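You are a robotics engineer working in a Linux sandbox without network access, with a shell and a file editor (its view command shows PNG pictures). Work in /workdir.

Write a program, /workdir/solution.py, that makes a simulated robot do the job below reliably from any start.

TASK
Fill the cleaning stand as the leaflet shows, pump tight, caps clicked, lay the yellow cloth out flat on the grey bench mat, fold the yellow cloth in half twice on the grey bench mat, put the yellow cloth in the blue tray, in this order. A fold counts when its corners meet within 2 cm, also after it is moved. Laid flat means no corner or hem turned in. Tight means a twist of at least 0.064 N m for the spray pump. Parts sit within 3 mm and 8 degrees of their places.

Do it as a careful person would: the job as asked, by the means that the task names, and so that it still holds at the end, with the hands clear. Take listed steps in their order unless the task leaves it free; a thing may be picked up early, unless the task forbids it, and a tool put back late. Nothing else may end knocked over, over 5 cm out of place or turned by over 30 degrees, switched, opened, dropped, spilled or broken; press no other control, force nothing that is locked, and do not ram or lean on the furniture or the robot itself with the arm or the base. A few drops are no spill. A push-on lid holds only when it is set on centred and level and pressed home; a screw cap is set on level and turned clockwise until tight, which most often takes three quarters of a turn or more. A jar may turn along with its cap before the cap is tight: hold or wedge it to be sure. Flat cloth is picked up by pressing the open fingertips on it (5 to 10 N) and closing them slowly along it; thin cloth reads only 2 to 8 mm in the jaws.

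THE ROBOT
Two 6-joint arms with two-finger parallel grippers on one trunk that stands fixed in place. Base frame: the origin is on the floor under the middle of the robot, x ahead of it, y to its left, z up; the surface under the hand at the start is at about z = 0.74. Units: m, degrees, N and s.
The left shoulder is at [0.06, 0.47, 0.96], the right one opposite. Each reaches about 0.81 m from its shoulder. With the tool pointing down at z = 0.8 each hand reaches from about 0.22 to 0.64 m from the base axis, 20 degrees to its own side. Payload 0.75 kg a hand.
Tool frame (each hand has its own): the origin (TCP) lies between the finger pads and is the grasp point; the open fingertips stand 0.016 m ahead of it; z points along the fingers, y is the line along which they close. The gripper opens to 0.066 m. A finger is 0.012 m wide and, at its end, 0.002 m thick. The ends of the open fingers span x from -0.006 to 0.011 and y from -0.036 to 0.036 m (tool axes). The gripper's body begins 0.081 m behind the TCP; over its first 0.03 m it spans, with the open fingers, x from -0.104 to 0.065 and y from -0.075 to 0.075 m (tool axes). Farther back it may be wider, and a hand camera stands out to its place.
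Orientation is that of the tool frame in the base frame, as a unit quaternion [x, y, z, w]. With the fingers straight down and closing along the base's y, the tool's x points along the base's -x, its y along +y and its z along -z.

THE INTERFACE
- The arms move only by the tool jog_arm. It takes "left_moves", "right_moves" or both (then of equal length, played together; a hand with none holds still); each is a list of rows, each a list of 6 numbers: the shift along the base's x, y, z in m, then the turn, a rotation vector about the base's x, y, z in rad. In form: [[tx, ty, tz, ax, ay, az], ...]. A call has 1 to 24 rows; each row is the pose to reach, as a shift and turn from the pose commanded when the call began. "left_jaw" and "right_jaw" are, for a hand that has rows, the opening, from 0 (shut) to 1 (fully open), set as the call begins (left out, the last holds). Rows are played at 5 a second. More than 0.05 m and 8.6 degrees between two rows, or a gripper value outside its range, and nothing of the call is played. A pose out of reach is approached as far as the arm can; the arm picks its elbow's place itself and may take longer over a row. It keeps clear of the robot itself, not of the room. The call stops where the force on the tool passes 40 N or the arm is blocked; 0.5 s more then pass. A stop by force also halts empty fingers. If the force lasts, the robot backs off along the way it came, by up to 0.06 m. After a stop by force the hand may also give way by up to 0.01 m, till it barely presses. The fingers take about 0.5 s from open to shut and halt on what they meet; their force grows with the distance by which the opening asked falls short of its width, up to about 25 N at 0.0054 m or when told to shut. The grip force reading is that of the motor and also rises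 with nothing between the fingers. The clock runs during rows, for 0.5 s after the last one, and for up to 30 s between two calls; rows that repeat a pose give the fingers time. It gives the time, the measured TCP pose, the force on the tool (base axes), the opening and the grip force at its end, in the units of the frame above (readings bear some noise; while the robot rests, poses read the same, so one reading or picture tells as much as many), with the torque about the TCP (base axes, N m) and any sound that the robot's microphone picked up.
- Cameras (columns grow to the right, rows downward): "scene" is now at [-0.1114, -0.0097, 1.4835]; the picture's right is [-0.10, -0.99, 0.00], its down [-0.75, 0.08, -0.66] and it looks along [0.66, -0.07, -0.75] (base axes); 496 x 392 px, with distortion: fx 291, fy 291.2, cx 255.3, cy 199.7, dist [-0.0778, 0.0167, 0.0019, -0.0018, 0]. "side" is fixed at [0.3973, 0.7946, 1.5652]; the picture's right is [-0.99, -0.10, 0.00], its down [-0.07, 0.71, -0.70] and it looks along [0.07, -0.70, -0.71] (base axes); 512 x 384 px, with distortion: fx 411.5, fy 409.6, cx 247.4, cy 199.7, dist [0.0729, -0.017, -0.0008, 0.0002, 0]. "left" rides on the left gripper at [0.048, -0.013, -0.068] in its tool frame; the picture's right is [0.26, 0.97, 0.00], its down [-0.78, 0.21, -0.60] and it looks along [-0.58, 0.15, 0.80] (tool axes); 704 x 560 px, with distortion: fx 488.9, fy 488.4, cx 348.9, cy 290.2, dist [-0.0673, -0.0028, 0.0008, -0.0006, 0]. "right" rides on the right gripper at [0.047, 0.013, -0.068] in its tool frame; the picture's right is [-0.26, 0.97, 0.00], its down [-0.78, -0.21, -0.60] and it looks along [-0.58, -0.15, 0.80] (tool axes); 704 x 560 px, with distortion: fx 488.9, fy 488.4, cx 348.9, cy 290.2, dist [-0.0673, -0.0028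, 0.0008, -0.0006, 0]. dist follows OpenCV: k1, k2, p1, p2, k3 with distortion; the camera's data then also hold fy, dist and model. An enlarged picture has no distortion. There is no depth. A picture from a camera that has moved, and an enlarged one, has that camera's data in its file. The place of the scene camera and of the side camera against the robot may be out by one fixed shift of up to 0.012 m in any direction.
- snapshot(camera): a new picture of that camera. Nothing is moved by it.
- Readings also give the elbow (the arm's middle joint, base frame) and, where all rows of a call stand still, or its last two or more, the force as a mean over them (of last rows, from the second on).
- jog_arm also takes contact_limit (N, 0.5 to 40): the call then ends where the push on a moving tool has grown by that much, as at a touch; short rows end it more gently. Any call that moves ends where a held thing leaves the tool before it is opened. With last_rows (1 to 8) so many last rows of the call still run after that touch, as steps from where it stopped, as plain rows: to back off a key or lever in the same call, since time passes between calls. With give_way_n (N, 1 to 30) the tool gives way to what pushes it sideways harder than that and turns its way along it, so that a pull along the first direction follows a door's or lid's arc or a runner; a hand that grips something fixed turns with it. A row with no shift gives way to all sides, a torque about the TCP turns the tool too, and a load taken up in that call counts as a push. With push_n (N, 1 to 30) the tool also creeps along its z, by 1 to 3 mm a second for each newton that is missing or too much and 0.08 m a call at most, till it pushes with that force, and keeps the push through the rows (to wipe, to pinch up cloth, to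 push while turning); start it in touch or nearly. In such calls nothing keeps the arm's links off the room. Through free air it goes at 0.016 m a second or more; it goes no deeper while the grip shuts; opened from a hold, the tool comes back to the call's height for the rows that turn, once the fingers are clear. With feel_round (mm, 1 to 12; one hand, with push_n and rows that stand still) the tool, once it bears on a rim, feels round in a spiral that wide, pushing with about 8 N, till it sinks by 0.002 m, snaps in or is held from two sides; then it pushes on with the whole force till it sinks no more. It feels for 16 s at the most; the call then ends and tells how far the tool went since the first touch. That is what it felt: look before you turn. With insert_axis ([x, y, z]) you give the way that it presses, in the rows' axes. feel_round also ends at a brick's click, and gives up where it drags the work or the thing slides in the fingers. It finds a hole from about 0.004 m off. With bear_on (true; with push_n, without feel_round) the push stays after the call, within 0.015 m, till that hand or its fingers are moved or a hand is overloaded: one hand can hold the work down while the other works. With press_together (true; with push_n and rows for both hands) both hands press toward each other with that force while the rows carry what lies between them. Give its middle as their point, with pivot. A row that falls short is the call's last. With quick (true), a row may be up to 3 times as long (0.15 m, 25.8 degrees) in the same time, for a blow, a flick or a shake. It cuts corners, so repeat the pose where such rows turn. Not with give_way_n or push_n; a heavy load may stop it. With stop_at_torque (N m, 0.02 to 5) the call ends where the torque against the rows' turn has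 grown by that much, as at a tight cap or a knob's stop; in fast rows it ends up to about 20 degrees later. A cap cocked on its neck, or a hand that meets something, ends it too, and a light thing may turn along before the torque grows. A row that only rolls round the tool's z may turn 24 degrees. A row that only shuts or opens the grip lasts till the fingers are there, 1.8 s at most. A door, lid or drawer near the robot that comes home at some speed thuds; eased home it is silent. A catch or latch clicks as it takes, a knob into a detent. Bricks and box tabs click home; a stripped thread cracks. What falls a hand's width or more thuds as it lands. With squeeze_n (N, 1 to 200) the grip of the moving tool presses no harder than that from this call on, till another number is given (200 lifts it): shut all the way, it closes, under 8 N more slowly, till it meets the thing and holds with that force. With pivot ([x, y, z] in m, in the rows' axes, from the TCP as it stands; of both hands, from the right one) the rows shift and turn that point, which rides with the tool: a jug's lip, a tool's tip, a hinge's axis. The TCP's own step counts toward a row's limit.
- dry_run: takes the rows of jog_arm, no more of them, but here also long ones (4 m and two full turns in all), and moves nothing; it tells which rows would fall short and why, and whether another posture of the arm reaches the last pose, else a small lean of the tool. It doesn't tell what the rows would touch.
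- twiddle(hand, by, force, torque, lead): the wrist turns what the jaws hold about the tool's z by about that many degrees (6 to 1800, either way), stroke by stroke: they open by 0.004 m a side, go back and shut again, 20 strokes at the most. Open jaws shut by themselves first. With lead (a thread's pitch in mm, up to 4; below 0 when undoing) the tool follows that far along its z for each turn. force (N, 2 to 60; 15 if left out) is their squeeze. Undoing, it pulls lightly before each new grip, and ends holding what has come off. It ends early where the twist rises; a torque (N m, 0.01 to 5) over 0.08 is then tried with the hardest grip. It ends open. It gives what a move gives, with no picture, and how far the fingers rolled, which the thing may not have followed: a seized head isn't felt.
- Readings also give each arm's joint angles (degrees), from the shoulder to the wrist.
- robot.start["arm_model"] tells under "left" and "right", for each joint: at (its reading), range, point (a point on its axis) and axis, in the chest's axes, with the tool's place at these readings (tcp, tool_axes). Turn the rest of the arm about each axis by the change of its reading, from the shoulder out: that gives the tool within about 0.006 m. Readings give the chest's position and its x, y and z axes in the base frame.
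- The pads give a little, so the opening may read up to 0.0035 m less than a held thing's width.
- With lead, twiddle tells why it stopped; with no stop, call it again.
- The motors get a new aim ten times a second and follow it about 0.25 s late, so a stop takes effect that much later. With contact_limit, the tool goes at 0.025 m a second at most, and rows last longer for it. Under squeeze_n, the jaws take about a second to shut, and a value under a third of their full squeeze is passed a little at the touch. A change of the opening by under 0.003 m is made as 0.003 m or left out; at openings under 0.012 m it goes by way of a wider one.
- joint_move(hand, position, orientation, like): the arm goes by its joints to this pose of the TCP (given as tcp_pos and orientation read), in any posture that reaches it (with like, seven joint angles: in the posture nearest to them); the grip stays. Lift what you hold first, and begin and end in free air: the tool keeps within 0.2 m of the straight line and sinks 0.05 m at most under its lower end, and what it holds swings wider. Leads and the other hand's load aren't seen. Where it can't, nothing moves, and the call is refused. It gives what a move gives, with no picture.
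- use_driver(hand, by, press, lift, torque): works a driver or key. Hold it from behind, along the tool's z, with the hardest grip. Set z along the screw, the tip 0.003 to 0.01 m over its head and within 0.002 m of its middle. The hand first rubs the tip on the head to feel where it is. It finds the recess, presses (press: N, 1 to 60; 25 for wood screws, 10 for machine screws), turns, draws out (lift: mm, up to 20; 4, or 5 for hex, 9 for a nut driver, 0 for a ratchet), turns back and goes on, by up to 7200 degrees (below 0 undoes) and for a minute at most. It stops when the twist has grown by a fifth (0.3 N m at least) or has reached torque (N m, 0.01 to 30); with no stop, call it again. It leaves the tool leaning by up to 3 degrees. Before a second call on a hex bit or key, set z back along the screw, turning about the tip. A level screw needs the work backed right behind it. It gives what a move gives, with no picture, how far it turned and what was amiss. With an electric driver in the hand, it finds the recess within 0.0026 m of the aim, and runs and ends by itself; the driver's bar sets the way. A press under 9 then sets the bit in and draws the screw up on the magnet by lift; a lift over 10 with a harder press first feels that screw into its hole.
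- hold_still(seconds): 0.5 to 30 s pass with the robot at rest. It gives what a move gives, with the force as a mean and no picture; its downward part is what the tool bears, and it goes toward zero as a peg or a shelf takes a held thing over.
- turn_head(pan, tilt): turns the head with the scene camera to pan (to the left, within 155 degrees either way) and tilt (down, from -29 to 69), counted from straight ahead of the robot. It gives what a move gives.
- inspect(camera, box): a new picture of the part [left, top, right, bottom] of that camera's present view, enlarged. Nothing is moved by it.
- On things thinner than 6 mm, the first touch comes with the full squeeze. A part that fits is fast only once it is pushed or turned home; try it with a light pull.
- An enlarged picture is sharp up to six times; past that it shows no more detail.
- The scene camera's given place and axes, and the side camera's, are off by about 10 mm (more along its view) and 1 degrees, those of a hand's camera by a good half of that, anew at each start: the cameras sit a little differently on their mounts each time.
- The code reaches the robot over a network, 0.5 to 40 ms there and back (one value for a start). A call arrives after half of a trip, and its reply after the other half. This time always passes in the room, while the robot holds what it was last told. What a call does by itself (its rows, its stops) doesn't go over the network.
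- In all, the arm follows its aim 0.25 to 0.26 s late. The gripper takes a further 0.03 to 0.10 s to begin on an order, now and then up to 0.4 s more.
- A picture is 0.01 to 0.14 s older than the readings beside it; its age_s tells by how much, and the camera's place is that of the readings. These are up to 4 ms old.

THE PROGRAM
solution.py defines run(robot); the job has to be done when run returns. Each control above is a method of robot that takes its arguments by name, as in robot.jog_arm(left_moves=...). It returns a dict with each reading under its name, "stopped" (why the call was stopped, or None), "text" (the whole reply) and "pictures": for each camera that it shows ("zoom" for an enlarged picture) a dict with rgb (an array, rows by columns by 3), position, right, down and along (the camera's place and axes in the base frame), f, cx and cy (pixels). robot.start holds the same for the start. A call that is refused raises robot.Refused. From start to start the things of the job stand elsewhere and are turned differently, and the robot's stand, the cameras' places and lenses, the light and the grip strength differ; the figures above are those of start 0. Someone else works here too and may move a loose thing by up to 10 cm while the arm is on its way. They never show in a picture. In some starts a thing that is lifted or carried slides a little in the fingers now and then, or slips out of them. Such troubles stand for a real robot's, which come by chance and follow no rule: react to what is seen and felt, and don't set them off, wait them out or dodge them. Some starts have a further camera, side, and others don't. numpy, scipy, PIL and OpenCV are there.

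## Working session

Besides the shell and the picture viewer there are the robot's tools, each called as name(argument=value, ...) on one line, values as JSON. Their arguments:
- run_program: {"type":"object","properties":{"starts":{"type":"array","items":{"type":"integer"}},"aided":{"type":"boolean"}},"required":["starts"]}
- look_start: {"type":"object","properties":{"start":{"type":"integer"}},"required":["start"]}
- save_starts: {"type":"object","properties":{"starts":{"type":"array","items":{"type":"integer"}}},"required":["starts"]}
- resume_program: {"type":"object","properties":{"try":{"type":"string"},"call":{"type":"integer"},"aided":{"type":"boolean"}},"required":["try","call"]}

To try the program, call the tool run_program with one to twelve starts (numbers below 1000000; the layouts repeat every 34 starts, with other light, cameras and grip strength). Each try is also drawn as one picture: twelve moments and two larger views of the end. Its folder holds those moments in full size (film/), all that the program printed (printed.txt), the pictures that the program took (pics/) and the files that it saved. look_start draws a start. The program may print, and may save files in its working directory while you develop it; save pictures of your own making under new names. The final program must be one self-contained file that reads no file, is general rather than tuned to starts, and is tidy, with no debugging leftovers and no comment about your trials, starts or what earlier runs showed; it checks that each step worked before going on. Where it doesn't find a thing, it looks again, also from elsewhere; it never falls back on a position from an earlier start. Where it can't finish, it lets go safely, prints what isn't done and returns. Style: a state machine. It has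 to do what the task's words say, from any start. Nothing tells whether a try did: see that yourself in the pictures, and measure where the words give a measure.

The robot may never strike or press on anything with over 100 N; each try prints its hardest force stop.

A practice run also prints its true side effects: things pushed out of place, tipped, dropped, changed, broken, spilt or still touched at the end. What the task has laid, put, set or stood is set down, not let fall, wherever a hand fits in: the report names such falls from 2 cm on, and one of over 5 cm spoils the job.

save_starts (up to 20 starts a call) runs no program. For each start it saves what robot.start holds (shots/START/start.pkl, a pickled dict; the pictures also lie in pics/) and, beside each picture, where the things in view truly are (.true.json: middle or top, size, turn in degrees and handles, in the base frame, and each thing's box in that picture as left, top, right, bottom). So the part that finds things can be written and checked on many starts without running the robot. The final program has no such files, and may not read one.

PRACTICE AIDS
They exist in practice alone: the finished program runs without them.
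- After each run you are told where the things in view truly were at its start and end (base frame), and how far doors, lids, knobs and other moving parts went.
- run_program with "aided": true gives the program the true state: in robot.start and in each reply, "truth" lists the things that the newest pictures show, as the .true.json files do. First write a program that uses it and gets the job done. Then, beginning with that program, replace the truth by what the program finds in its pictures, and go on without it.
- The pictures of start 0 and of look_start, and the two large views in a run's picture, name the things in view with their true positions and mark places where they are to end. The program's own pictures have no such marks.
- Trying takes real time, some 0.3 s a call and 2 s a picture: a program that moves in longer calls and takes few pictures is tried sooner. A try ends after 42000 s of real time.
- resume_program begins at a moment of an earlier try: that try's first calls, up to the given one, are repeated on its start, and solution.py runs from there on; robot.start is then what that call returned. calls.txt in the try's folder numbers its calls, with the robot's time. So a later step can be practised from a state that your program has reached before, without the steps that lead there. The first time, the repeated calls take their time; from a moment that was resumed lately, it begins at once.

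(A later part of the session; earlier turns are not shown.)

View /workdir/out/m1.png

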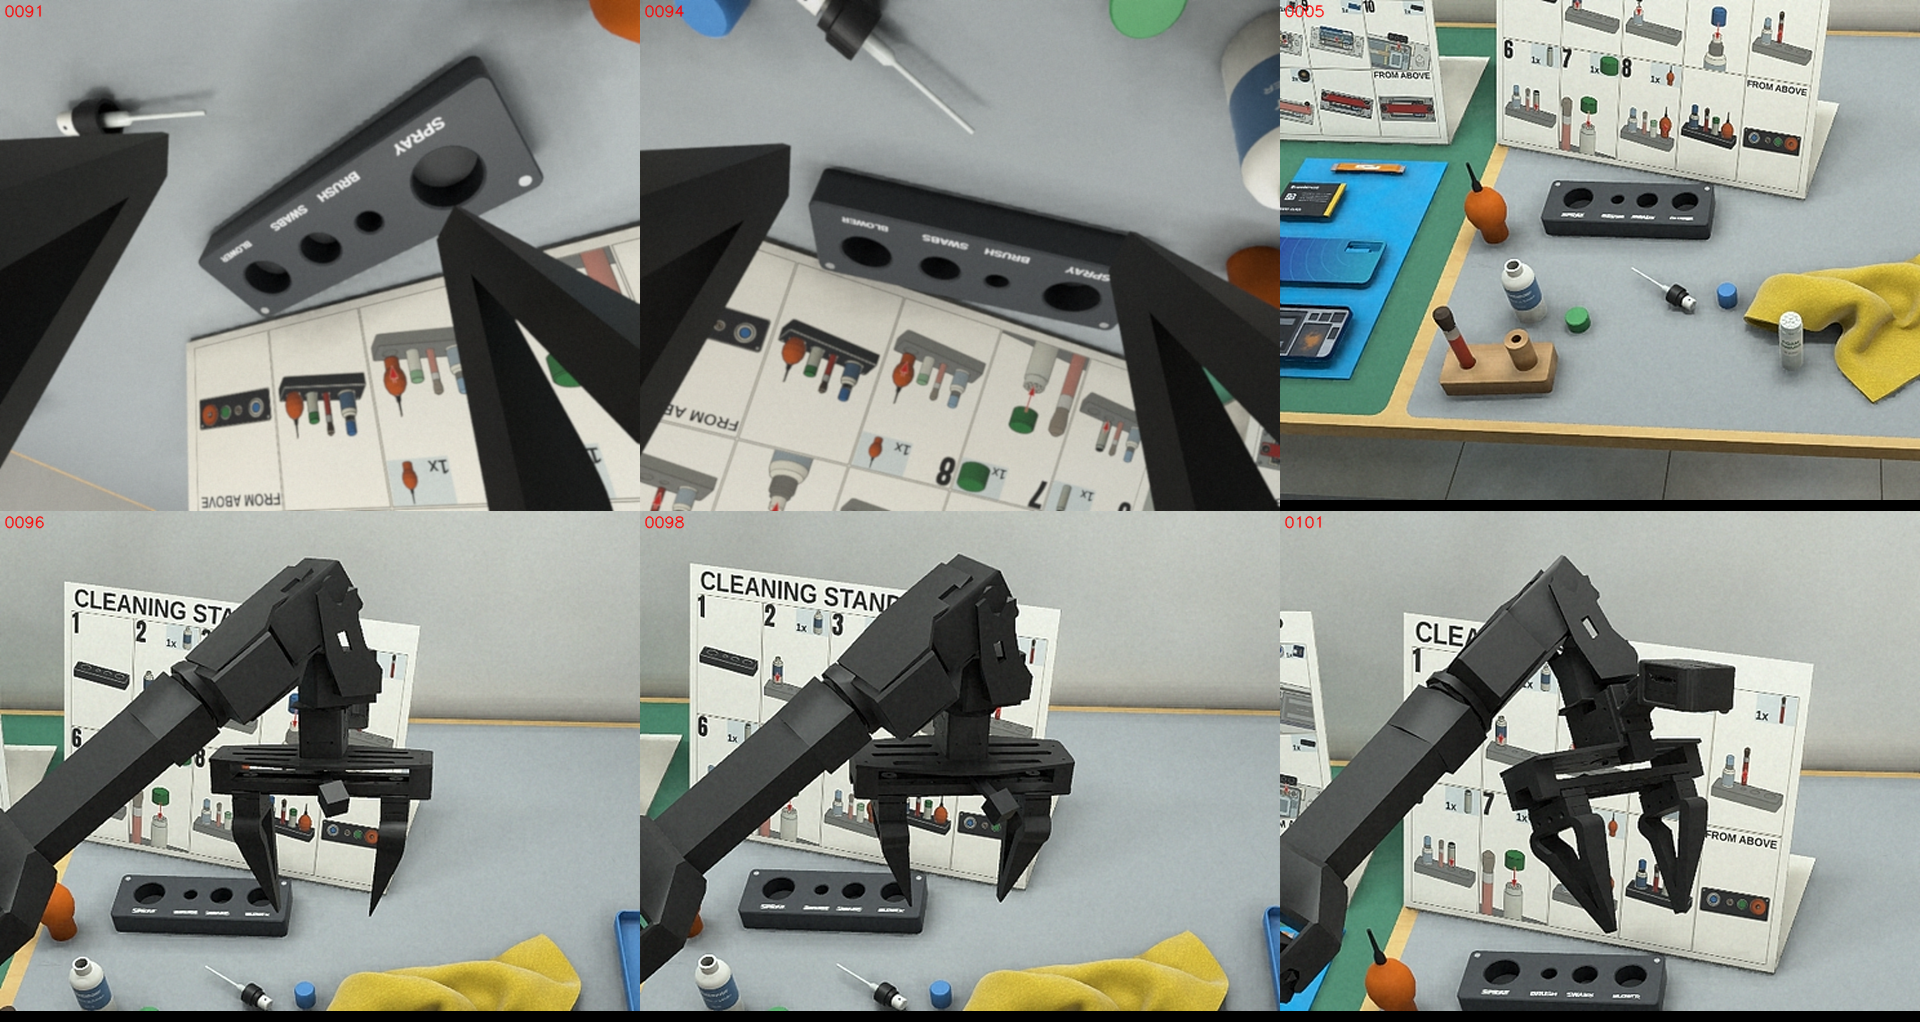

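```bash
cd /workdir; grep -v "^.*  < " runs/006_start0/notes.txt | sed -n 2,22p | cut -c1-200; sed -n 1,60p shots/0/pics/000_scene.true.json | head -c 2500
```

```text
[23 28s] spray bottle p [380.84 395.24 888.81] err [-0.28 -0.15 -1.19] [0.01 0.24 0.03] lag [ 0.36 -2.    0.22 -0.56 -0.38  0.46] F [12.8 -1.8 -2.3] w 0.066
[24 29s]    settle p [380.9  395.22 889.98] err [-0.22 -0.18 -0.02] [-0.08 -0.07 -0.03] lag [ 0.32 -1.93  0.1  -0.46 -0.26  0.28] F [10.4 -2.5 -2.9] w 0.066
[25 30s]    settle p [382.95 395.17 892.25] err [ 1.83 -0.23  2.25] [-0.2  -0.58  0.08] lag [ 0.26 -1.72 -0.79 -0.37 -0.17  0.26] F [ 0.2 -0.4 -7.1] w 0.066
[26 30s]    settle p [380.13 395.66 888.71] err [-0.99  0.27 -1.29] [ 0.28  0.15 -0.61] lag [-0.17 -0.12  0.01  0.07  0.37  0.06] F [ 0.1 -0.5  4.7] w 0.066
[26 30s] shot spray bottle
[28 33s] spray bottle p [283.97 314.66 889.63] err [-0.88  0.06 -0.37] [0.04 0.04 0.06] lag [-0.14 -1.09  0.09  0.46  0.3  -0.09] F [ 6.  -3.3 -3. ] w 0.066
[29 34s]    settle p [286.66 316.32 890.83] err [1.81 1.72 0.83] [ 0.48 -0.19 -0.4 ] lag [-0.14 -1.08 -0.79  0.39  0.22 -0.52] F [-0.4 -0.3 -7.1] w 0.066
[29 34s] shot spray bottle
[31 37s] swab tube p [372.94 124.77 889.78] err [-0.71 -1.34 -0.22] [-0.17  0.35 -0.54] lag [-0.32 -0.28 -0.69 -0.01  0.11 -0.25] F [-9.8 10.  -0.4] w 0.066
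[32 38s]    settle p [373.57 126.12 888.59] err [-0.09  0.01 -1.41] [ 0.4  -0.06 -0.1 ] lag [-0.18 -2.45  0.24 -0.05 -0.4  -0.11] F [11.7 -9.9 -1.7] w 0.066
[33 38s]    settle p [373.3  126.82 888.07] err [-0.35  0.71 -1.93] [-0.02  0.12  0.42] lag [ 0.22 -2.48 -0.13 -0.38  0.08 -0.1 ] F [ 11.8 -11.7  -2.3] w 0.066
[34 39s]    settle p [372.74 124.75 890.22] err [-0.92 -1.36  0.22] [-0.27  0.12  0.4 ] lag [-0.18 -2.39 -1.   -0.21  0.57  0.01] F [-0.8 -0.5 -7.8] w 0.066
[34 39s] shot swab tube
[36 41s] swab tube p [248.93 110.25 890.27] err [-0.1   0.43  0.27] [ 0.09 -0.28 -0.08] lag [-0.2  -1.89  0.08  0.01  0.31 -0.01] F [  5.3 -10.5  -5.8] w 0.066
[37 42s]    settle p [249.69 109.89 890.95] err [0.66 0.06 0.95] [0.18 0.06 0.09] lag [ 0.19 -0.06 -0.63 -0.13 -0.1   0.03] F [-5.7  8.7  1.4] w 0.066
[37 42s] shot swab tube
[39 45s] dust blower p [482.75 452.55 890.25] err [-0.15 -0.05  0.25] [ 0.32  0.04 -0.35] lag [ 0.47  0.05 -0.92  0.02  0.31  0.42] F [-11.5  -2.9  -0.4] w 0.066
[40 46s]    settle p [480.7  452.63 888.37] err [-2.2   0.03 -1.63] [-0.09  0.4  -0.29] lag [ 0.39 -0.01 -0.15 -0.41  0.24  0.01] F [-0.6 -0.2  3.3] w 0.066
[41 46s]    settle p [483.08 449.42 889.  ] err [ 0.18 -3.19 -1.  ] [-0.29  0.15  0.22] lag [ 0.06 -0.14 -0.91 -0.23 -0.22  0.07] F [-9.8  0.4  1.1] w 0.066
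[42 47s]    settle p [484.59 453.3  890.55] err [1.68 0.69 0.55] [ 0.51 -0.37 -0.41] lag [ 0.4  -2.05 -0.69 -0.18 -0.1   0.26] F [ 5.5 -0.4 -5.4] w 0.066
[42 47s] shot dust blower
{"time_s": 0.0, "things": [{"name": "spray bottle", "centre": [0.444, 0.331, 0.781], "size": [0.034, 0.034, 0.082], "yaw": 1.0, "tilt": 0, "foot_top_z": [0.74, 0.822], "box": [123, 220, 140, 242]}, {"name": "swab tube", "centre": [0.392, 0.038, 0.778], "size": [0.024, 0.024, 0.076], "yaw": 1.0, "tilt": 0, "foot_top_z": [0.74, 0.815], "box": [219, 227, 229, 247]}, {"name": "dust blower", "centre": [0.558, 0.403, 0.799], "size": [0.045, 0.045, 0.118], "yaw": -60.0, "tilt": 0, "foot_top_z": [0.74, 0.858], "box": [106, 189, 124, 216]}, {"name": "dust brush", "centre": [0.359, 0.371, 0.799], "size": [0.017, 0.016, 0.11], "yaw": -86.0, "tilt": 0, "foot_top_z": [0.744, 0.854], "box": [100, 239, 117, 261]}, {"name": "spray pump", "centre": [0.477, 0.188, 0.753], "size": [0.022, 0.022, 0.088], "yaw": -121.0, "tilt": 94, "foot_top_z": [0.739, 0.767], "box": [168, 218, 191, 230]}, {"name": "blue cap", "centre": [0.47, 0.114, 0.751], "size": [0.022, 0.022, 0.022], "yaw": -141.0, "tilt": 0, "foot_top_z": [0.74, 0.761], "box": [198, 219, 205, 228]}, {"name": "green cap", "centre": [0.431, 0.275, 0.748], "size": [0.026, 0.026, 0.016], "yaw": 163.0, "tilt": 0, "foot_top_z": [0.74, 0.756], "box": [146, 234, 156, 243]}, {"name": "yellow cloth", "centre": [0.461, -0.034, 0.759], "corners": [[0.574, -0.146, 0.743], [0.476, 0.077, 0.754], [0.344, -0.047, 0.743], [0.479, -0.175, 0.758]], "top_z": 0.796, "own_corners": [[0.426, 0.045, 0.743], [0.494, -0.033, 0.743], [0.574, -0.146, 0.743], [0.344, -0.047, 0.743]], "lies_open": 0.35, "box": [208, 195, 289, 254]}, {"name": "grey bench mat", "top": [0.645, -0.02, 0.74],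 "size": [0.88, 0.68], "yaw": -90.0}, {"name": "care tray", "top": [0.495, -0.332, 0.744], "size": [0.204, 0.204], "yaw": -90.0}, {"name": "drilled block", "centre": [0.362, 0.341, 0.772], "size": [0.11, 0.048, 0.064], "yaw": -86.0, "tilt": 0, "foot_top_z": [0.74, 0.804], "box": [105, 244, 145, 271]}, {"name": "blue tray", "centre": [0.495, -0.332, 0.751], "size": [0.21, 0.21, 0.022], "yaw": -90.0, "tilt": 0, "foot_top_z": [0.74, 0.762], "box": [297, 181, 373, 236]}]}
```

```bash
cd /workdir; cat > dev/t_cl0.py <<'E'
import numpy as np,cv2,json,pickle
from tab import truth
from mont import mont
ims=[]
for s in range(34):
    T=truth(s); c=np.array(T['yellow cloth']['own_corners']); d=[np.linalg.norm(c[i]-c[j]) for i in range(4) for j in range(i)]
    print(s,np.round(d,2),np.round(c[:,2],3),T['yellow cloth']['lies_open'],T['yellow cloth']['top_z'], np.round(T['yellow cloth']['centre'][:2],2),T['grey bench mat']['top'][:2])
E
cd dev; python3 t_cl0.py
```

```text
0 [0.1  0.24 0.14 0.12 0.15 0.25] [0.743 0.743 0.743 0.743] 0.35 0.796 [ 0.46 -0.03] [0.645, -0.02]
1 [0.11 0.24 0.14 0.12 0.15 0.24] [0.743 0.743 0.743 0.743] 0.33 0.796 [ 0.43 -0.02] [0.595, 0.03]
2 [0.1  0.23 0.13 0.17 0.18 0.26] [0.743 0.743 0.765 0.743] 0.37 0.788 [ 0.48 -0.21] [0.595, -0.12]
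3 [0.1  0.17 0.08 0.12 0.16 0.22] [0.743 0.743 0.767 0.743] 0.32 0.793 [ 0.52 -0.12] [0.595, -0.07]
4 [0.1  0.23 0.13 0.15 0.17 0.26] [0.743 0.743 0.743 0.743] 0.37 0.792 [ 0.45 -0.13] [0.595, -0.07]Traceback (most recent call last):
  File "/workdir/dev/t_cl0.py", line 7, in <module>
    print(s,np.round(d,2),np.round(c[:,2],3),T['yellow cloth']['lies_open'],T['yellow cloth']['top_z'], np.round(T['yellow cloth']['centre'][:2],2),T['grey bench mat']['top'][:2])
                                                                                                                                                    ~^^^^^^^^^^^^^^^^^^
KeyError: 'grey bench mat'
```

```bash
cd /workdir; cat > dev/t_cl0.py <<'E'
import numpy as np,cv2,json,pickle
from tab import truth
from mont import mont
ims=[]
for s in range(34):
    T=truth(s); c=np.array(T['yellow cloth']['own_corners']); d=[np.linalg.norm(c[i]-c[j]) for i in range(4) for j in range(i)]
    print(s,np.round(d,2),np.round(c[:,2]-0.74,3),T['yellow cloth']['lies_open'],np.round(T['yellow cloth']['centre'][:2],2),np.round(T['blue tray']['centre'][:2],2))
    im=cv2.imread(f'/workdir/shots/{s}/pics/000_scene.png')
    b=[t for t in json.load(open(f'/workdir/shots/{s}/pics/000_scene.true.json'))['things'] if t['name']=='yellow cloth']
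    if b:
        b=b[0]['box']; x,y=(b[0]+b[2])//2,(b[1]+b[3])//2; ims.append(im[max(0,y-40):y+40,max(0,x-55):x+55])
cv2.imwrite('/workdir/out/m1.png',mont(ims,7,270,list(range(34))))
E
cd dev; python3 t_cl0.py | tail -29
```

```text
0 [0.1  0.24 0.14 0.12 0.15 0.25] [0.003 0.003 0.003 0.003] 0.35 [ 0.46 -0.03] [ 0.5  -0.33]
1 [0.11 0.24 0.14 0.12 0.15 0.24] [0.003 0.003 0.003 0.003] 0.33 [ 0.43 -0.02] [ 0.44 -0.28]
2 [0.1  0.23 0.13 0.17 0.18 0.26] [0.003 0.003 0.025 0.003] 0.37 [ 0.48 -0.21] [ 0.44 -0.43]
3 [0.1  0.17 0.08 0.12 0.16 0.22] [0.003 0.003 0.027 0.003] 0.32 [ 0.52 -0.12] [ 0.44 -0.38]
4 [0.1  0.23 0.13 0.15 0.17 0.26] [0.003 0.003 0.003 0.003] 0.37 [ 0.45 -0.13] [ 0.44 -0.38]
5 [0.1  0.23 0.13 0.09 0.06 0.17] [0.003 0.003 0.003 0.02 ] 0.31 [ 0.54 -0.09] [ 0.44 -0.33]
6 [0.1  0.22 0.12 0.11 0.15 0.26] [0.003 0.003 0.009 0.017] 0.23 [ 0.39 -0.06] [ 0.4  -0.33]
7 [0.12 0.24 0.13 0.15 0.16 0.25] [0.003 0.003 0.003 0.003] 0.36 [ 0.52 -0.2 ] [ 0.44 -0.43]
8 [0.1  0.24 0.14 0.13 0.15 0.26] [0.003 0.003 0.013 0.003] 0.35 [ 0.48 -0.21] [ 0.4  -0.43]
9 [0.11 0.27 0.16 0.13 0.16 0.26] [0.003 0.003 0.016 0.003] 0.38 [ 0.53 -0.11] [ 0.44 -0.38]
10 [0.1  0.21 0.12 0.1  0.14 0.25] [0.003 0.003 0.011 0.006] 0.24 [ 0.48 -0.24] [ 0.44 -0.48]
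11 [0.1  0.22 0.12 0.07 0.11 0.23] [0.003 0.003 0.003 0.013] 0.24 [ 0.51 -0.23] [ 0.44 -0.48]
12 [0.12 0.25 0.13 0.16 0.16 0.24] [0.003 0.003 0.003 0.003] 0.36 [ 0.51 -0.02] [ 0.44 -0.28]
13 [0.11 0.24 0.13 0.13 0.16 0.25] [0.003 0.003 0.043 0.003] 0.33 [ 0.52 -0.09] [ 0.44 -0.38]
14 [0.1  0.23 0.13 0.09 0.07 0.17] [0.003 0.003 0.003 0.014] 0.34 [ 0.55 -0.12] [ 0.44 -0.38]
15 [0.1  0.22 0.12 0.11 0.15 0.26] [0.003 0.003 0.014 0.012] 0.24 [ 0.42 -0.14] [ 0.44 -0.38]
16 [0.1  0.24 0.14 0.15 0.17 0.25] [0.003 0.003 0.031 0.003] 0.37 [ 0.5  -0.12] [ 0.5  -0.38]
17 [0.1  0.23 0.13 0.07 0.08 0.2 ] [0.003 0.003 0.004 0.026] 0.25 [ 0.53 -0.12] [ 0.44 -0.38]
18 [0.1  0.24 0.14 0.16 0.17 0.26] [0.003 0.003 0.026 0.003] 0.37 [ 0.44 -0.21] [ 0.4  -0.43]
19 [0.1  0.23 0.13 0.07 0.1  0.22] [0.003 0.003 0.003 0.01 ] 0.25 [ 0.41 -0.14] [ 0.44 -0.38]
20 [0.1  0.25 0.15 0.16 0.17 0.26] [0.003 0.003 0.038 0.003] 0.38 [ 0.52 -0.16] [ 0.44 -0.38]
21 [0.1  0.24 0.14 0.14 0.16 0.26] [0.003 0.003 0.023 0.003] 0.35 [ 0.46 -0.04] [ 0.44 -0.28]
22 [0.1  0.21 0.11 0.11 0.15 0.25] [0.003 0.003 0.003 0.006] 0.24 [ 0.44 -0.22] [ 0.44 -0.48]
23 [0.1  0.22 0.12 0.1  0.14 0.25] [0.003 0.003 0.013 0.009] 0.23 [ 0.45 -0.03] [ 0.44 -0.28]Traceback (most recent call last):
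  File "/workdir/dev/t_cl0.py", line 7, in <module>
    print(s,np.round(d,2),np.round(c[:,2]-0.74,3),T['yellow cloth']['lies_open'],np.round(T['yellow cloth']['centre'][:2],2),np.round(T['blue tray']['centre'][:2],2))
                                                                                                                                      ~^^^^^^^^^^^^^
KeyError: 'blue tray'
```

View /workdir/out/m1.png

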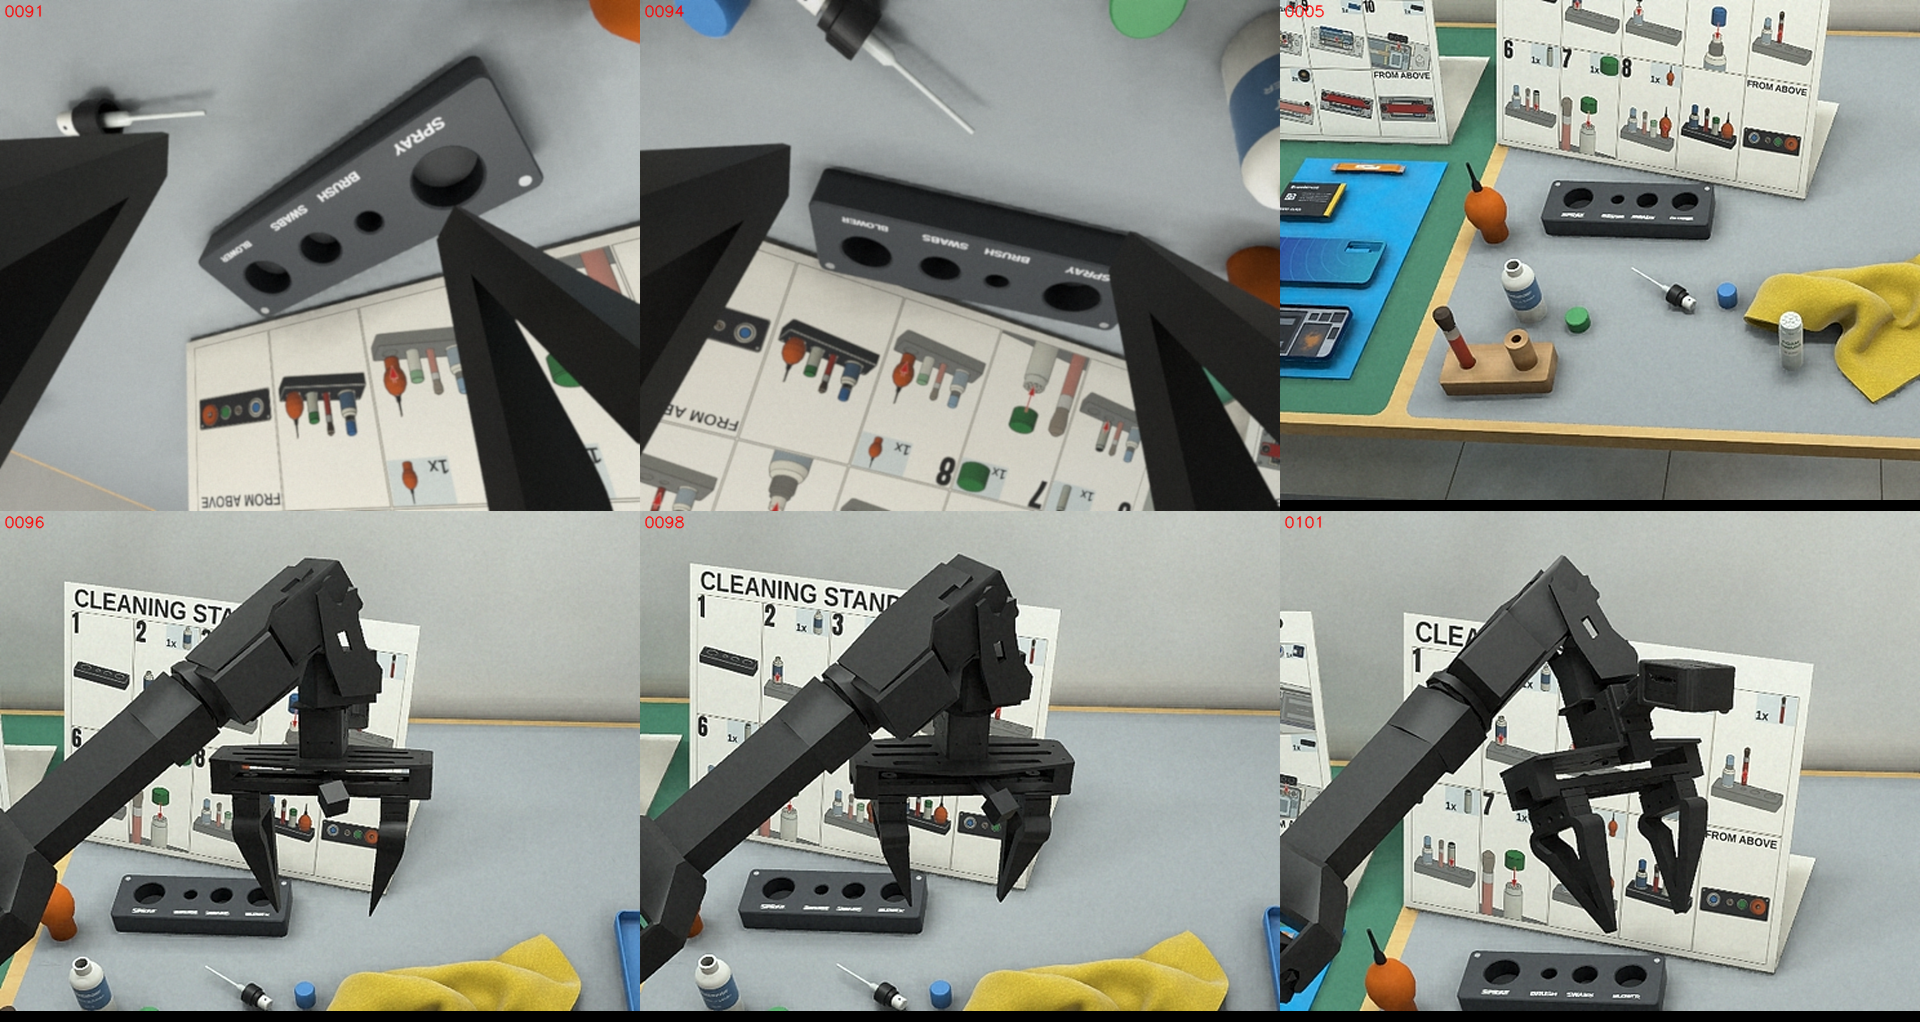

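```bash
cd /workdir; python3 -c "
import pickle
s=pickle.load(open('shots/0/start.pkl','rb'))
for h in ['left','right']:
  m=s['arm_model'][h]
  print([ (j['range']) for j in m['joints']] if 'joints' in m else m)
"
cat > dev/e2.py <<'E'
exec(open('/workdir/dev/e_common.py').read())
import os
S=int(os.getcwd().split('start')[-1])
def friction(robot):
    c=Cell(robot)
    P={'left':Pose([0.5,0.3,0.95],tool_down(0,0.2)),'right':Pose([0.42,-0.3,0.9],tool_down(0))}
    for h in HANDS: c.anchor(h,P[h].shifted([-0.05,0,0.03]))
    c.move_both(P)
    def log(tag):
        note(tag,*[np.r_[(c.arms[h].aim-A[h])/DEG,(c.arms[h].q-A[h])/DEG] for h in HANDS])
    A={h:c.arms[h].aim.copy() for h in HANDS}; log('start')
    for i in range(3): c.play({h:[A[h]] for h in HANDS}); log('zero')
    c.call('hold_still',seconds=2); log('hold2')
    cur=0
    for seq in ([0.15]*8,[0]*3,[-0.15]*18,[0]*3,[0.4]*8,[0]*2,[-0.8]*4,[0]*2):
        for d in seq:
            cur+=d; c.play({h:[A[h]+cur*DEG*np.array([1,1,-1,1,1,1])] for h in HANDS}); log('step')
def tip_floor(R,w):
    pts=np.array([[x,y,16.2] for x in (-1.5,9) for y in (-w*500,w*500)])*MM
    return (pts@R.T)[:,2].min()
def pinch_pose(h,pt,close,w):
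    yaw=bearing(close)+np.pi/2
    if heading(yaw)@(pt-SHOULDER[h])<0: yaw+=np.pi
    for tilt in np.arange(0,50,2)*DEG:
        R=tool_down(yaw,tilt); p=pt-R@np.array([0.0035,0,0.016]); p[2]=TABLE-tip_floor(R,w)
        if inverse(h,Pose(p,R))[2]>20*DEG: break
    return Pose(p,R),tilt
def look(c,robot,tag,ctr,r=0.22):
    c.shot('scene',c.box_around('scene',ctr,r)); t=robot.truth['yellow cloth']; note('LOOK',tag,t['lies_open'],np.array(t['own_corners']).ravel()*100)
def exp(robot):
    if S==0: return friction(robot)
    c,st=quick_cal(robot); T=robot.truth; h='right'; a=c.arms[h]
    c.move_both(PARK); c.call('turn_head',pan=-12,tilt=50); c.shot('scene')
    ctr=np.array(T['yellow cloth']['centre']); look(c,robot,'begin',ctr)
    for rep_ in range(2):
        C=np.array(T['yellow cloth']['own_corners']); ctr=np.array(T['yellow cloth']['centre'])
        k=3 if rep_==0 else 2
        inward=unit(at_height(ctr-C[k],0)); variant={4:(0,0.02,0.04),7:(1,0.02,0.05),18:(0,0.035,0.04),21:(1,0.012,0.03)}[S]
        close=inward if variant[0]==0 else np.cross(UP,inward); w=variant[2]
        P,tilt=pinch_pose(h,C[k]+inward*variant[1],close,w); note('pinch',k,variant,'tilt',tilt/DEG)
        c.move(h,P.shifted([0,0,0.1]),jaw=w); c.move(h,P.shifted([0,0,0.03])); c.shot(h)
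        c.move(h,P.shifted([0,0,-0.002]),0.01); rep(c,h,'down'); c.shot(h)
        for ww in (w*0.6,w*0.3,0): c.set_jaw(h,ww,1)
        c.set_jaw(h,0,2); rep(c,h,'shut'); c.shot(h)
        c.move(h,P.shifted([0,0,0.06]),0.02); rep(c,h,'lift'); c.shot(h)
        top=Pose([0.42,ctr[1],1.12],tool_down(bearing(ctr-SHOULDER[h]),30*DEG))
        c.move(h,top,0.03); c.set_jaw(h,0,5); rep(c,h,'top'); look(c,robot,'hang',at_height(top.p,0.95),0.24)
        c.move(h,Pose([0.58,ctr[1]+0.03,1.08],top.R),0.03)
        c.move(h,Pose([0.30,ctr[1]-0.03,0.78],tool_down(bearing(ctr-SHOULDER[h]),0)),0.02); rep(c,h,'laid')
        c.set_jaw(h,0.04,3); c.move(h,a.pose.shifted([0,0,0.1])); c.move(h,PARK[h]); look(c,robot,'laid',np.array([0.45,ctr[1],0.74]))
E
cd dev; python3 mk.py e2.py
```

```text
{'at': [49.87, 5.02, 0.0, 81.73, -0.02, 93.84, 49.8], 'range': [[-175.0, 175.0], [-104.0, 70.0], [0.0, 0.0], [2.0, 178.0], [-175.0, 175.0], [-105.0, 126.0], [-175.0, 175.0]], 'point': [[0.06, 0.47, -0.0481], [0.06, 0.47, 0.0], [0.06, 0.47, 0.0], [0.1151, 0.4046, 0.2936], [0.2438, 0.2519, 0.305], [0.3082, 0.1756, 0.3107], [0.3075, 0.1764, 0.2059]], 'axis': [[0.0, 0.0, -1.0], [0.7646, 0.6445, 0.0], [0.0, 0.0, 0.0], [0.7646, 0.6445, 0.0], [-0.6435, 0.7634, -0.0568], [0.7646, 0.6445, 0.0004], [0.0063, -0.008, 0.9999]], 'slides': [False, False, False, False, False, False, False], 'tcp': [0.307, 0.1772, 0.1109], 'tool_axes': [[-1.0, 0.0004, 0.0055], [0.0005, 1.0, 0.008], [-0.0055, 0.008, -1.0]]}
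{'at': [53.14, 22.86, 0.0, 66.42, -0.05, 91.58, 53.08], 'range': [[-175.0, 175.0], [-104.0, 70.0], [0.0, 0.0], [2.0, 178.0], [-175.0, 175.0], [-105.0, 126.0], [-175.0, 175.0]], 'point': [[0.06, -0.47, -0.048], [0.06, -0.47, 0.0], [0.06, -0.47, 0.0], [0.1628, -0.3328, 0.2533], [0.2828, -0.1728, 0.2558], [0.3428, -0.0928, 0.2571], [0.3419, -0.0941, 0.1523]], 'axis': [[0.0, 0.0, 1.0], [-0.8001, 0.5999, 0.0], [0.0, 0.0, 0.0], [-0.8001, 0.5999, 0.0], [0.5998, 0.8, 0.0125], [-0.8001, 0.5999, -0.0009], [-0.0083, -0.0125, -0.9999]], 'slides': [False, False, False, False, False, False, False], 'tcp': [0.3412, -0.0953, 0.0573], 'tool_axes': [[-1.0, -0.0002, 0.0075], [-0.0003, 0.9999, -0.0125], [-0.0075, -0.0125, -0.9999]]}
```

run_program(starts=[0,4,7,18,21], aided=true)

```text
start 0: the program ran to its end; ended at 44 s after 55 calls; force stops 0; side effects: none; picture: runs/007_start0/film.png
truly, at the start (base frame, m): spray bottle middle [0.444, 0.331, 0.781], turned 1.0 degrees; swab tube middle [0.392, 0.038, 0.778], turned 1.0 degrees; dust blower middle [0.558, 0.403, 0.799], turned -60.0 degrees; dust brush middle [0.359, 0.371, 0.799], turned -86.0 degrees; spray pump middle [0.477, 0.188, 0.753], turned -121.0 degrees; blue cap middle [0.47, 0.114, 0.751], turned -141.0 degrees; green cap middle [0.431, 0.275, 0.748], turned 163.0 degrees; yellow cloth middle [0.461, -0.034, 0.759], its own corners [[0.426, 0.045, 0.743], [0.494, -0.033, 0.743], [0.574, -0.146, 0.743], [0.344, -0.047, 0.743]], 35% lying open; grey bench mat top [0.645, -0.02, 0.74], turned -90.0 degrees; care tray top [0.495, -0.332, 0.744], turned -90.0 degrees; drilled block middle [0.362, 0.341, 0.772], turned -86.0 degrees; blue tray middle [0.495, -0.332, 0.751], turned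 -90.0 degrees
truly, at the end (base frame, m): spray bottle middle [0.444, 0.331, 0.781], turned 1.0 degrees; swab tube middle [0.392, 0.038, 0.778], turned 1.0 degrees; dust blower middle [0.558, 0.403, 0.799], turned -60.0 degrees; dust brush middle [0.359, 0.371, 0.799], turned -86.0 degrees; spray pump middle [0.477, 0.188, 0.753], turned -121.0 degrees; blue cap middle [0.47, 0.114, 0.751], turned -141.0 degrees; green cap middle [0.431, 0.275, 0.748], turned 163.0 degrees; yellow cloth middle [0.461, -0.034, 0.759], its own corners [[0.426, 0.045, 0.743], [0.494, -0.033, 0.743], [0.574, -0.146, 0.743], [0.344, -0.047, 0.743]], 35% lying open; grey bench mat top [0.645, -0.02, 0.74], turned -90.0 degrees; care tray top [0.495, -0.332, 0.744], turned -90.0 degrees; blue tray middle [0.495, -0.332, 0.751], turned -90.0 degrees; drilled block middle [0.362, 0.341, 0.772], turned -86.0 degrees; leaflet middle [0.767, 0.221, 0.873], turned -102.0 degrees; glass back middle [0.5, 0.595, 0.753], turned -90.0 degrees; large parts board middle [0.513, 0.595, 0.746], turned -90.0 degrees; phone frame middle [0.395, 0.595, 0.756], turned -90.0 degrees

start 4: the program ran to its end; ended at 86 s after 67 calls; force stops 0; side effects: none; picture: runs/007_start4/film.png
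truly, at the start (base frame, m): spray bottle middle [0.468, 0.112, 0.781], turned -49.0 degrees; swab tube middle [0.382, -0.029, 0.778], turned 61.0 degrees; dust blower middle [0.436, 0.243, 0.799], turned -73.0 degrees; dust brush middle [0.308, 0.294, 0.799], turned -95.0 degrees; spray pump middle [0.317, 0.069, 0.753], turned -139.0 degrees; blue cap middle [0.391, 0.063, 0.751], turned 61.0 degrees; green cap middle [0.527, 0.338, 0.748], turned 148.0 degrees; yellow cloth middle [0.451, -0.13, 0.757], its own corners [[0.428, -0.039, 0.743], [0.486, -0.118, 0.743], [0.571, -0.22, 0.743], [0.319, -0.146, 0.743]], 37% lying open; grey bench mat top [0.595, -0.07, 0.74], turned -90.0 degrees; care tray top [0.445, -0.382, 0.744], turned -90.0 degrees; drilled block middle [0.305, 0.264, 0.772], turned -95.0 degrees; blue tray middle [0.445, -0.382, 0.751], turned -90.0 degrees; leaflet middle [0.715, 0.164, 0.873], turned -75.0 degrees
truly, at the end (base frame, m): spray bottle middle [0.468, 0.112, 0.781], turned -49.0 degrees; swab tube middle [0.382, -0.029, 0.778], turned 61.0 degrees; dust blower middle [0.436, 0.243, 0.799], turned -73.0 degrees; dust brush middle [0.308, 0.294, 0.799], turned -95.0 degrees; spray pump middle [0.317, 0.069, 0.753], turned -139.0 degrees; blue cap middle [0.391, 0.063, 0.751], turned 61.0 degrees; green cap middle [0.527, 0.338, 0.748], turned 148.0 degrees; yellow cloth middle [0.423, -0.127, 0.753], its own corners [[0.333, -0.231, 0.743], [0.525, -0.033, 0.757], [0.5, -0.136, 0.743], [0.397, -0.17, 0.743]], 38% lying open; grey bench mat top [0.595, -0.07, 0.74], turned -90.0 degrees; care tray top [0.445, -0.382, 0.744], turned -90.0 degrees; phone frame middle [0.345, 0.545, 0.756], turned -90.0 degrees; thumb nut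 middle [0.385, 0.707, 0.751], turned -90.0 degrees; glass back middle [0.45, 0.545, 0.753], turned -90.0 degrees; large parts board middle [0.463, 0.545, 0.746], turned -90.0 degrees; press bar middle [0.313, 0.795, 0.756], turned -90.0 degrees; blue tray middle [0.445, -0.382, 0.751], turned -90.0 degrees

start 7: the program ran to its end; ended at 91 s after 67 calls; force stops 0; side effects: none; picture: runs/007_start7/film.png
truly, at the start (base frame, m): spray bottle middle [0.441, 0.205, 0.781], turned -61.0 degrees; swab tube middle [0.547, -0.084, 0.778], turned 45.0 degrees; dust blower middle [0.318, 0.243, 0.799], turned 152.0 degrees; dust brush middle [0.303, 0.165, 0.799], turned -86.0 degrees; spray pump middle [0.419, 0.037, 0.753], turned -131.0 degrees; blue cap middle [0.425, -0.055, 0.751], turned -88.0 degrees; green cap middle [0.342, 0.001, 0.748], turned -79.0 degrees; yellow cloth middle [0.525, -0.199, 0.759], its own corners [[0.479, -0.112, 0.743], [0.561, -0.195, 0.743], [0.65, -0.286, 0.743], [0.405, -0.24, 0.743]], 36% lying open; grey bench mat top [0.595, -0.12, 0.74], turned -90.0 degrees; care tray top [0.445, -0.432, 0.744], turned -90.0 degrees; drilled block middle [0.305, 0.135, 0.772], turned -86.0 degrees; blue tray middle [0.445, -0.432, 0.751], turned -90.0 degrees; phone frame middle [0.345, 0.495, 0.756], turned -90.0 degrees
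truly, at the end (base frame, m): spray bottle middle [0.441, 0.205, 0.781], turned -61.0 degrees; swab tube middle [0.547, -0.084, 0.778], turned 45.0 degrees; dust blower middle [0.318, 0.243, 0.799], turned 152.0 degrees; dust brush middle [0.303, 0.165, 0.799], turned -86.0 degrees; spray pump middle [0.419, 0.037, 0.753], turned -131.0 degrees; blue cap middle [0.425, -0.055, 0.751], turned -88.0 degrees; green cap middle [0.342, 0.001, 0.748], turned -79.0 degrees; yellow cloth middle [0.328, -0.21, 0.761], its own corners [[0.355, -0.207, 0.784], [0.45, -0.169, 0.744], [0.404, -0.188, 0.748], [0.36, -0.244, 0.743]], 25% lying open; grey bench mat top [0.595, -0.12, 0.74], turned -90.0 degrees; care tray top [0.445, -0.432, 0.744], turned -90.0 degrees; phone frame middle [0.345, 0.495, 0.756], turned -90.0 degrees; thumb nut middle [0.385, 0.657, 0.751], turned -90.0 degrees; blue tray middle [0.445, -0.432, 0.751], turned -90.0 degrees; glass back middle [0.45, 0.495, 0.753], turned -90.0 degrees; press parts board middle [0.353, 0.745, 0.746], turned -90.0 degrees; large parts board middle [0.464, 0.495, 0.746], turned -90.0 degrees

start 18: the program ran to its end; ended at 88 s after 67 calls; force stops 0; side effects: none; picture: runs/007_start18/film.png
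truly, at the start (base frame, m): spray bottle middle [0.438, 0.002, 0.781], turned 88.0 degrees; swab tube middle [0.234, 0.157, 0.778], turned 11.0 degrees; dust blower middle [0.388, 0.292, 0.799], turned 2.0 degrees; dust brush middle [0.32, 0.186, 0.799], turned -105.0 degrees; spray pump middle [0.468, 0.29, 0.753], turned 35.0 degrees; blue cap middle [0.4, 0.199, 0.751], turned -45.0 degrees; green cap middle [0.39, 0.11, 0.748], turned 27.0 degrees; yellow cloth middle [0.436, -0.207, 0.757], its own corners [[0.396, -0.115, 0.743], [0.465, -0.191, 0.743], [0.561, -0.287, 0.766], [0.305, -0.248, 0.743]], 37% lying open; grey bench mat top [0.545, -0.12, 0.74], turned -90.0 degrees; care tray top [0.395, -0.432, 0.744], turned -90.0 degrees; drilled block middle [0.312, 0.157, 0.772], turned -105.0 degrees; blue tray middle [0.395, -0.432, 0.751], turned -90.0 degrees; leaflet middle [0.671, 0.126, 0.873], turned -85.0 degrees
truly, at the end (base frame, m): spray bottle middle [0.438, 0.002, 0.781], turned 88.0 degrees; swab tube middle [0.234, 0.157, 0.778], turned 11.0 degrees; dust blower middle [0.388, 0.292, 0.799], turned 2.0 degrees; dust brush middle [0.32, 0.186, 0.799], turned -105.0 degrees; spray pump middle [0.468, 0.29, 0.753], turned 35.0 degrees; blue cap middle [0.4, 0.199, 0.751], turned -45.0 degrees; green cap middle [0.39, 0.11, 0.748], turned 27.0 degrees; yellow cloth middle [0.36, -0.26, 0.759], its own corners [[0.437, -0.223, 0.769], [0.49, -0.198, 0.747], [0.327, -0.199, 0.743], [0.382, -0.233, 0.745]], 28% lying open; grey bench mat top [0.545, -0.12, 0.74], turned -90.0 degrees; care tray top [0.395, -0.432, 0.744], turned -90.0 degrees; phone frame middle [0.295, 0.495, 0.756], turned -90.0 degrees; thumb nut middle [0.335, 0.657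, 0.751], turned -90.0 degrees; blue tray middle [0.395, -0.432, 0.751], turned -90.0 degrees; press bar middle [0.263, 0.745, 0.756], turned -90.0 degrees; glass back middle [0.4, 0.495, 0.753], turned -90.0 degrees; large parts board middle [0.414, 0.495, 0.746], turned -90.0 degrees

start 21: the program ran to its end; ended at 85 s after 67 calls; force stops 0; side effects: none; picture: runs/007_start21/film.png
truly, at the start (base frame, m): spray bottle middle [0.458, 0.434, 0.781], turned 69.0 degrees; swab tube middle [0.41, 0.085, 0.778], turned 170.0 degrees; dust blower middle [0.359, 0.23, 0.799], turned 121.0 degrees; dust brush middle [0.315, 0.431, 0.799], turned -98.0 degrees; spray pump middle [0.44, 0.293, 0.753], turned 76.0 degrees; blue cap middle [0.313, 0.082, 0.751], turned 124.0 degrees; green cap middle [0.53, 0.078, 0.748], turned -59.0 degrees; yellow cloth middle [0.456, -0.045, 0.758], its own corners [[0.434, 0.046, 0.743], [0.491, -0.034, 0.743], [0.564, -0.149, 0.763], [0.328, -0.043, 0.743]], 35% lying open; grey bench mat top [0.595, 0.03, 0.74], turned -90.0 degrees; care tray top [0.445, -0.282, 0.744], turned -90.0 degrees; drilled block middle [0.311, 0.401, 0.772], turned -98.0 degrees; leaflet middle [0.735, 0.273, 0.873], turned -82.0 degrees; blue tray middle [0.445, -0.282, 0.751], turned -90.0 degrees
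truly, at the end (base frame, m): spray bottle middle [0.458, 0.434, 0.781], turned 69.0 degrees; swab tube middle [0.41, 0.085, 0.778], turned 170.0 degrees; dust blower middle [0.359, 0.23, 0.799], turned 121.0 degrees; dust brush middle [0.315, 0.431, 0.799], turned -98.0 degrees; spray pump middle [0.44, 0.293, 0.753], turned 76.0 degrees; blue cap middle [0.313, 0.082, 0.751], turned 124.0 degrees; green cap middle [0.53, 0.078, 0.748], turned -59.0 degrees; yellow cloth middle [0.437, -0.074, 0.756], its own corners [[0.343, -0.006, 0.743], [0.503, -0.04, 0.786], [0.287, -0.088, 0.759], [0.562, -0.035, 0.748]], 34% lying open; grey bench mat top [0.595, 0.03, 0.74], turned -90.0 degrees; care tray top [0.445, -0.282, 0.744], turned -90.0 degrees; phone frame middle [0.345, 0.645, 0.756], turned -90.0 degrees; drilled block middle [0.311, 0.401, 0.772], turned -98.0 degrees; glass back middle [0.45, 0.645, 0.753], turned -90.0 degrees; large parts board middle [0.464, 0.645, 0.746], turned -90.0 degrees; thumb nut middle [0.385, 0.807, 0.751], turned -90.0 degrees; blue tray middle [0.445, -0.282, 0.751], turned -90.0 degrees
```

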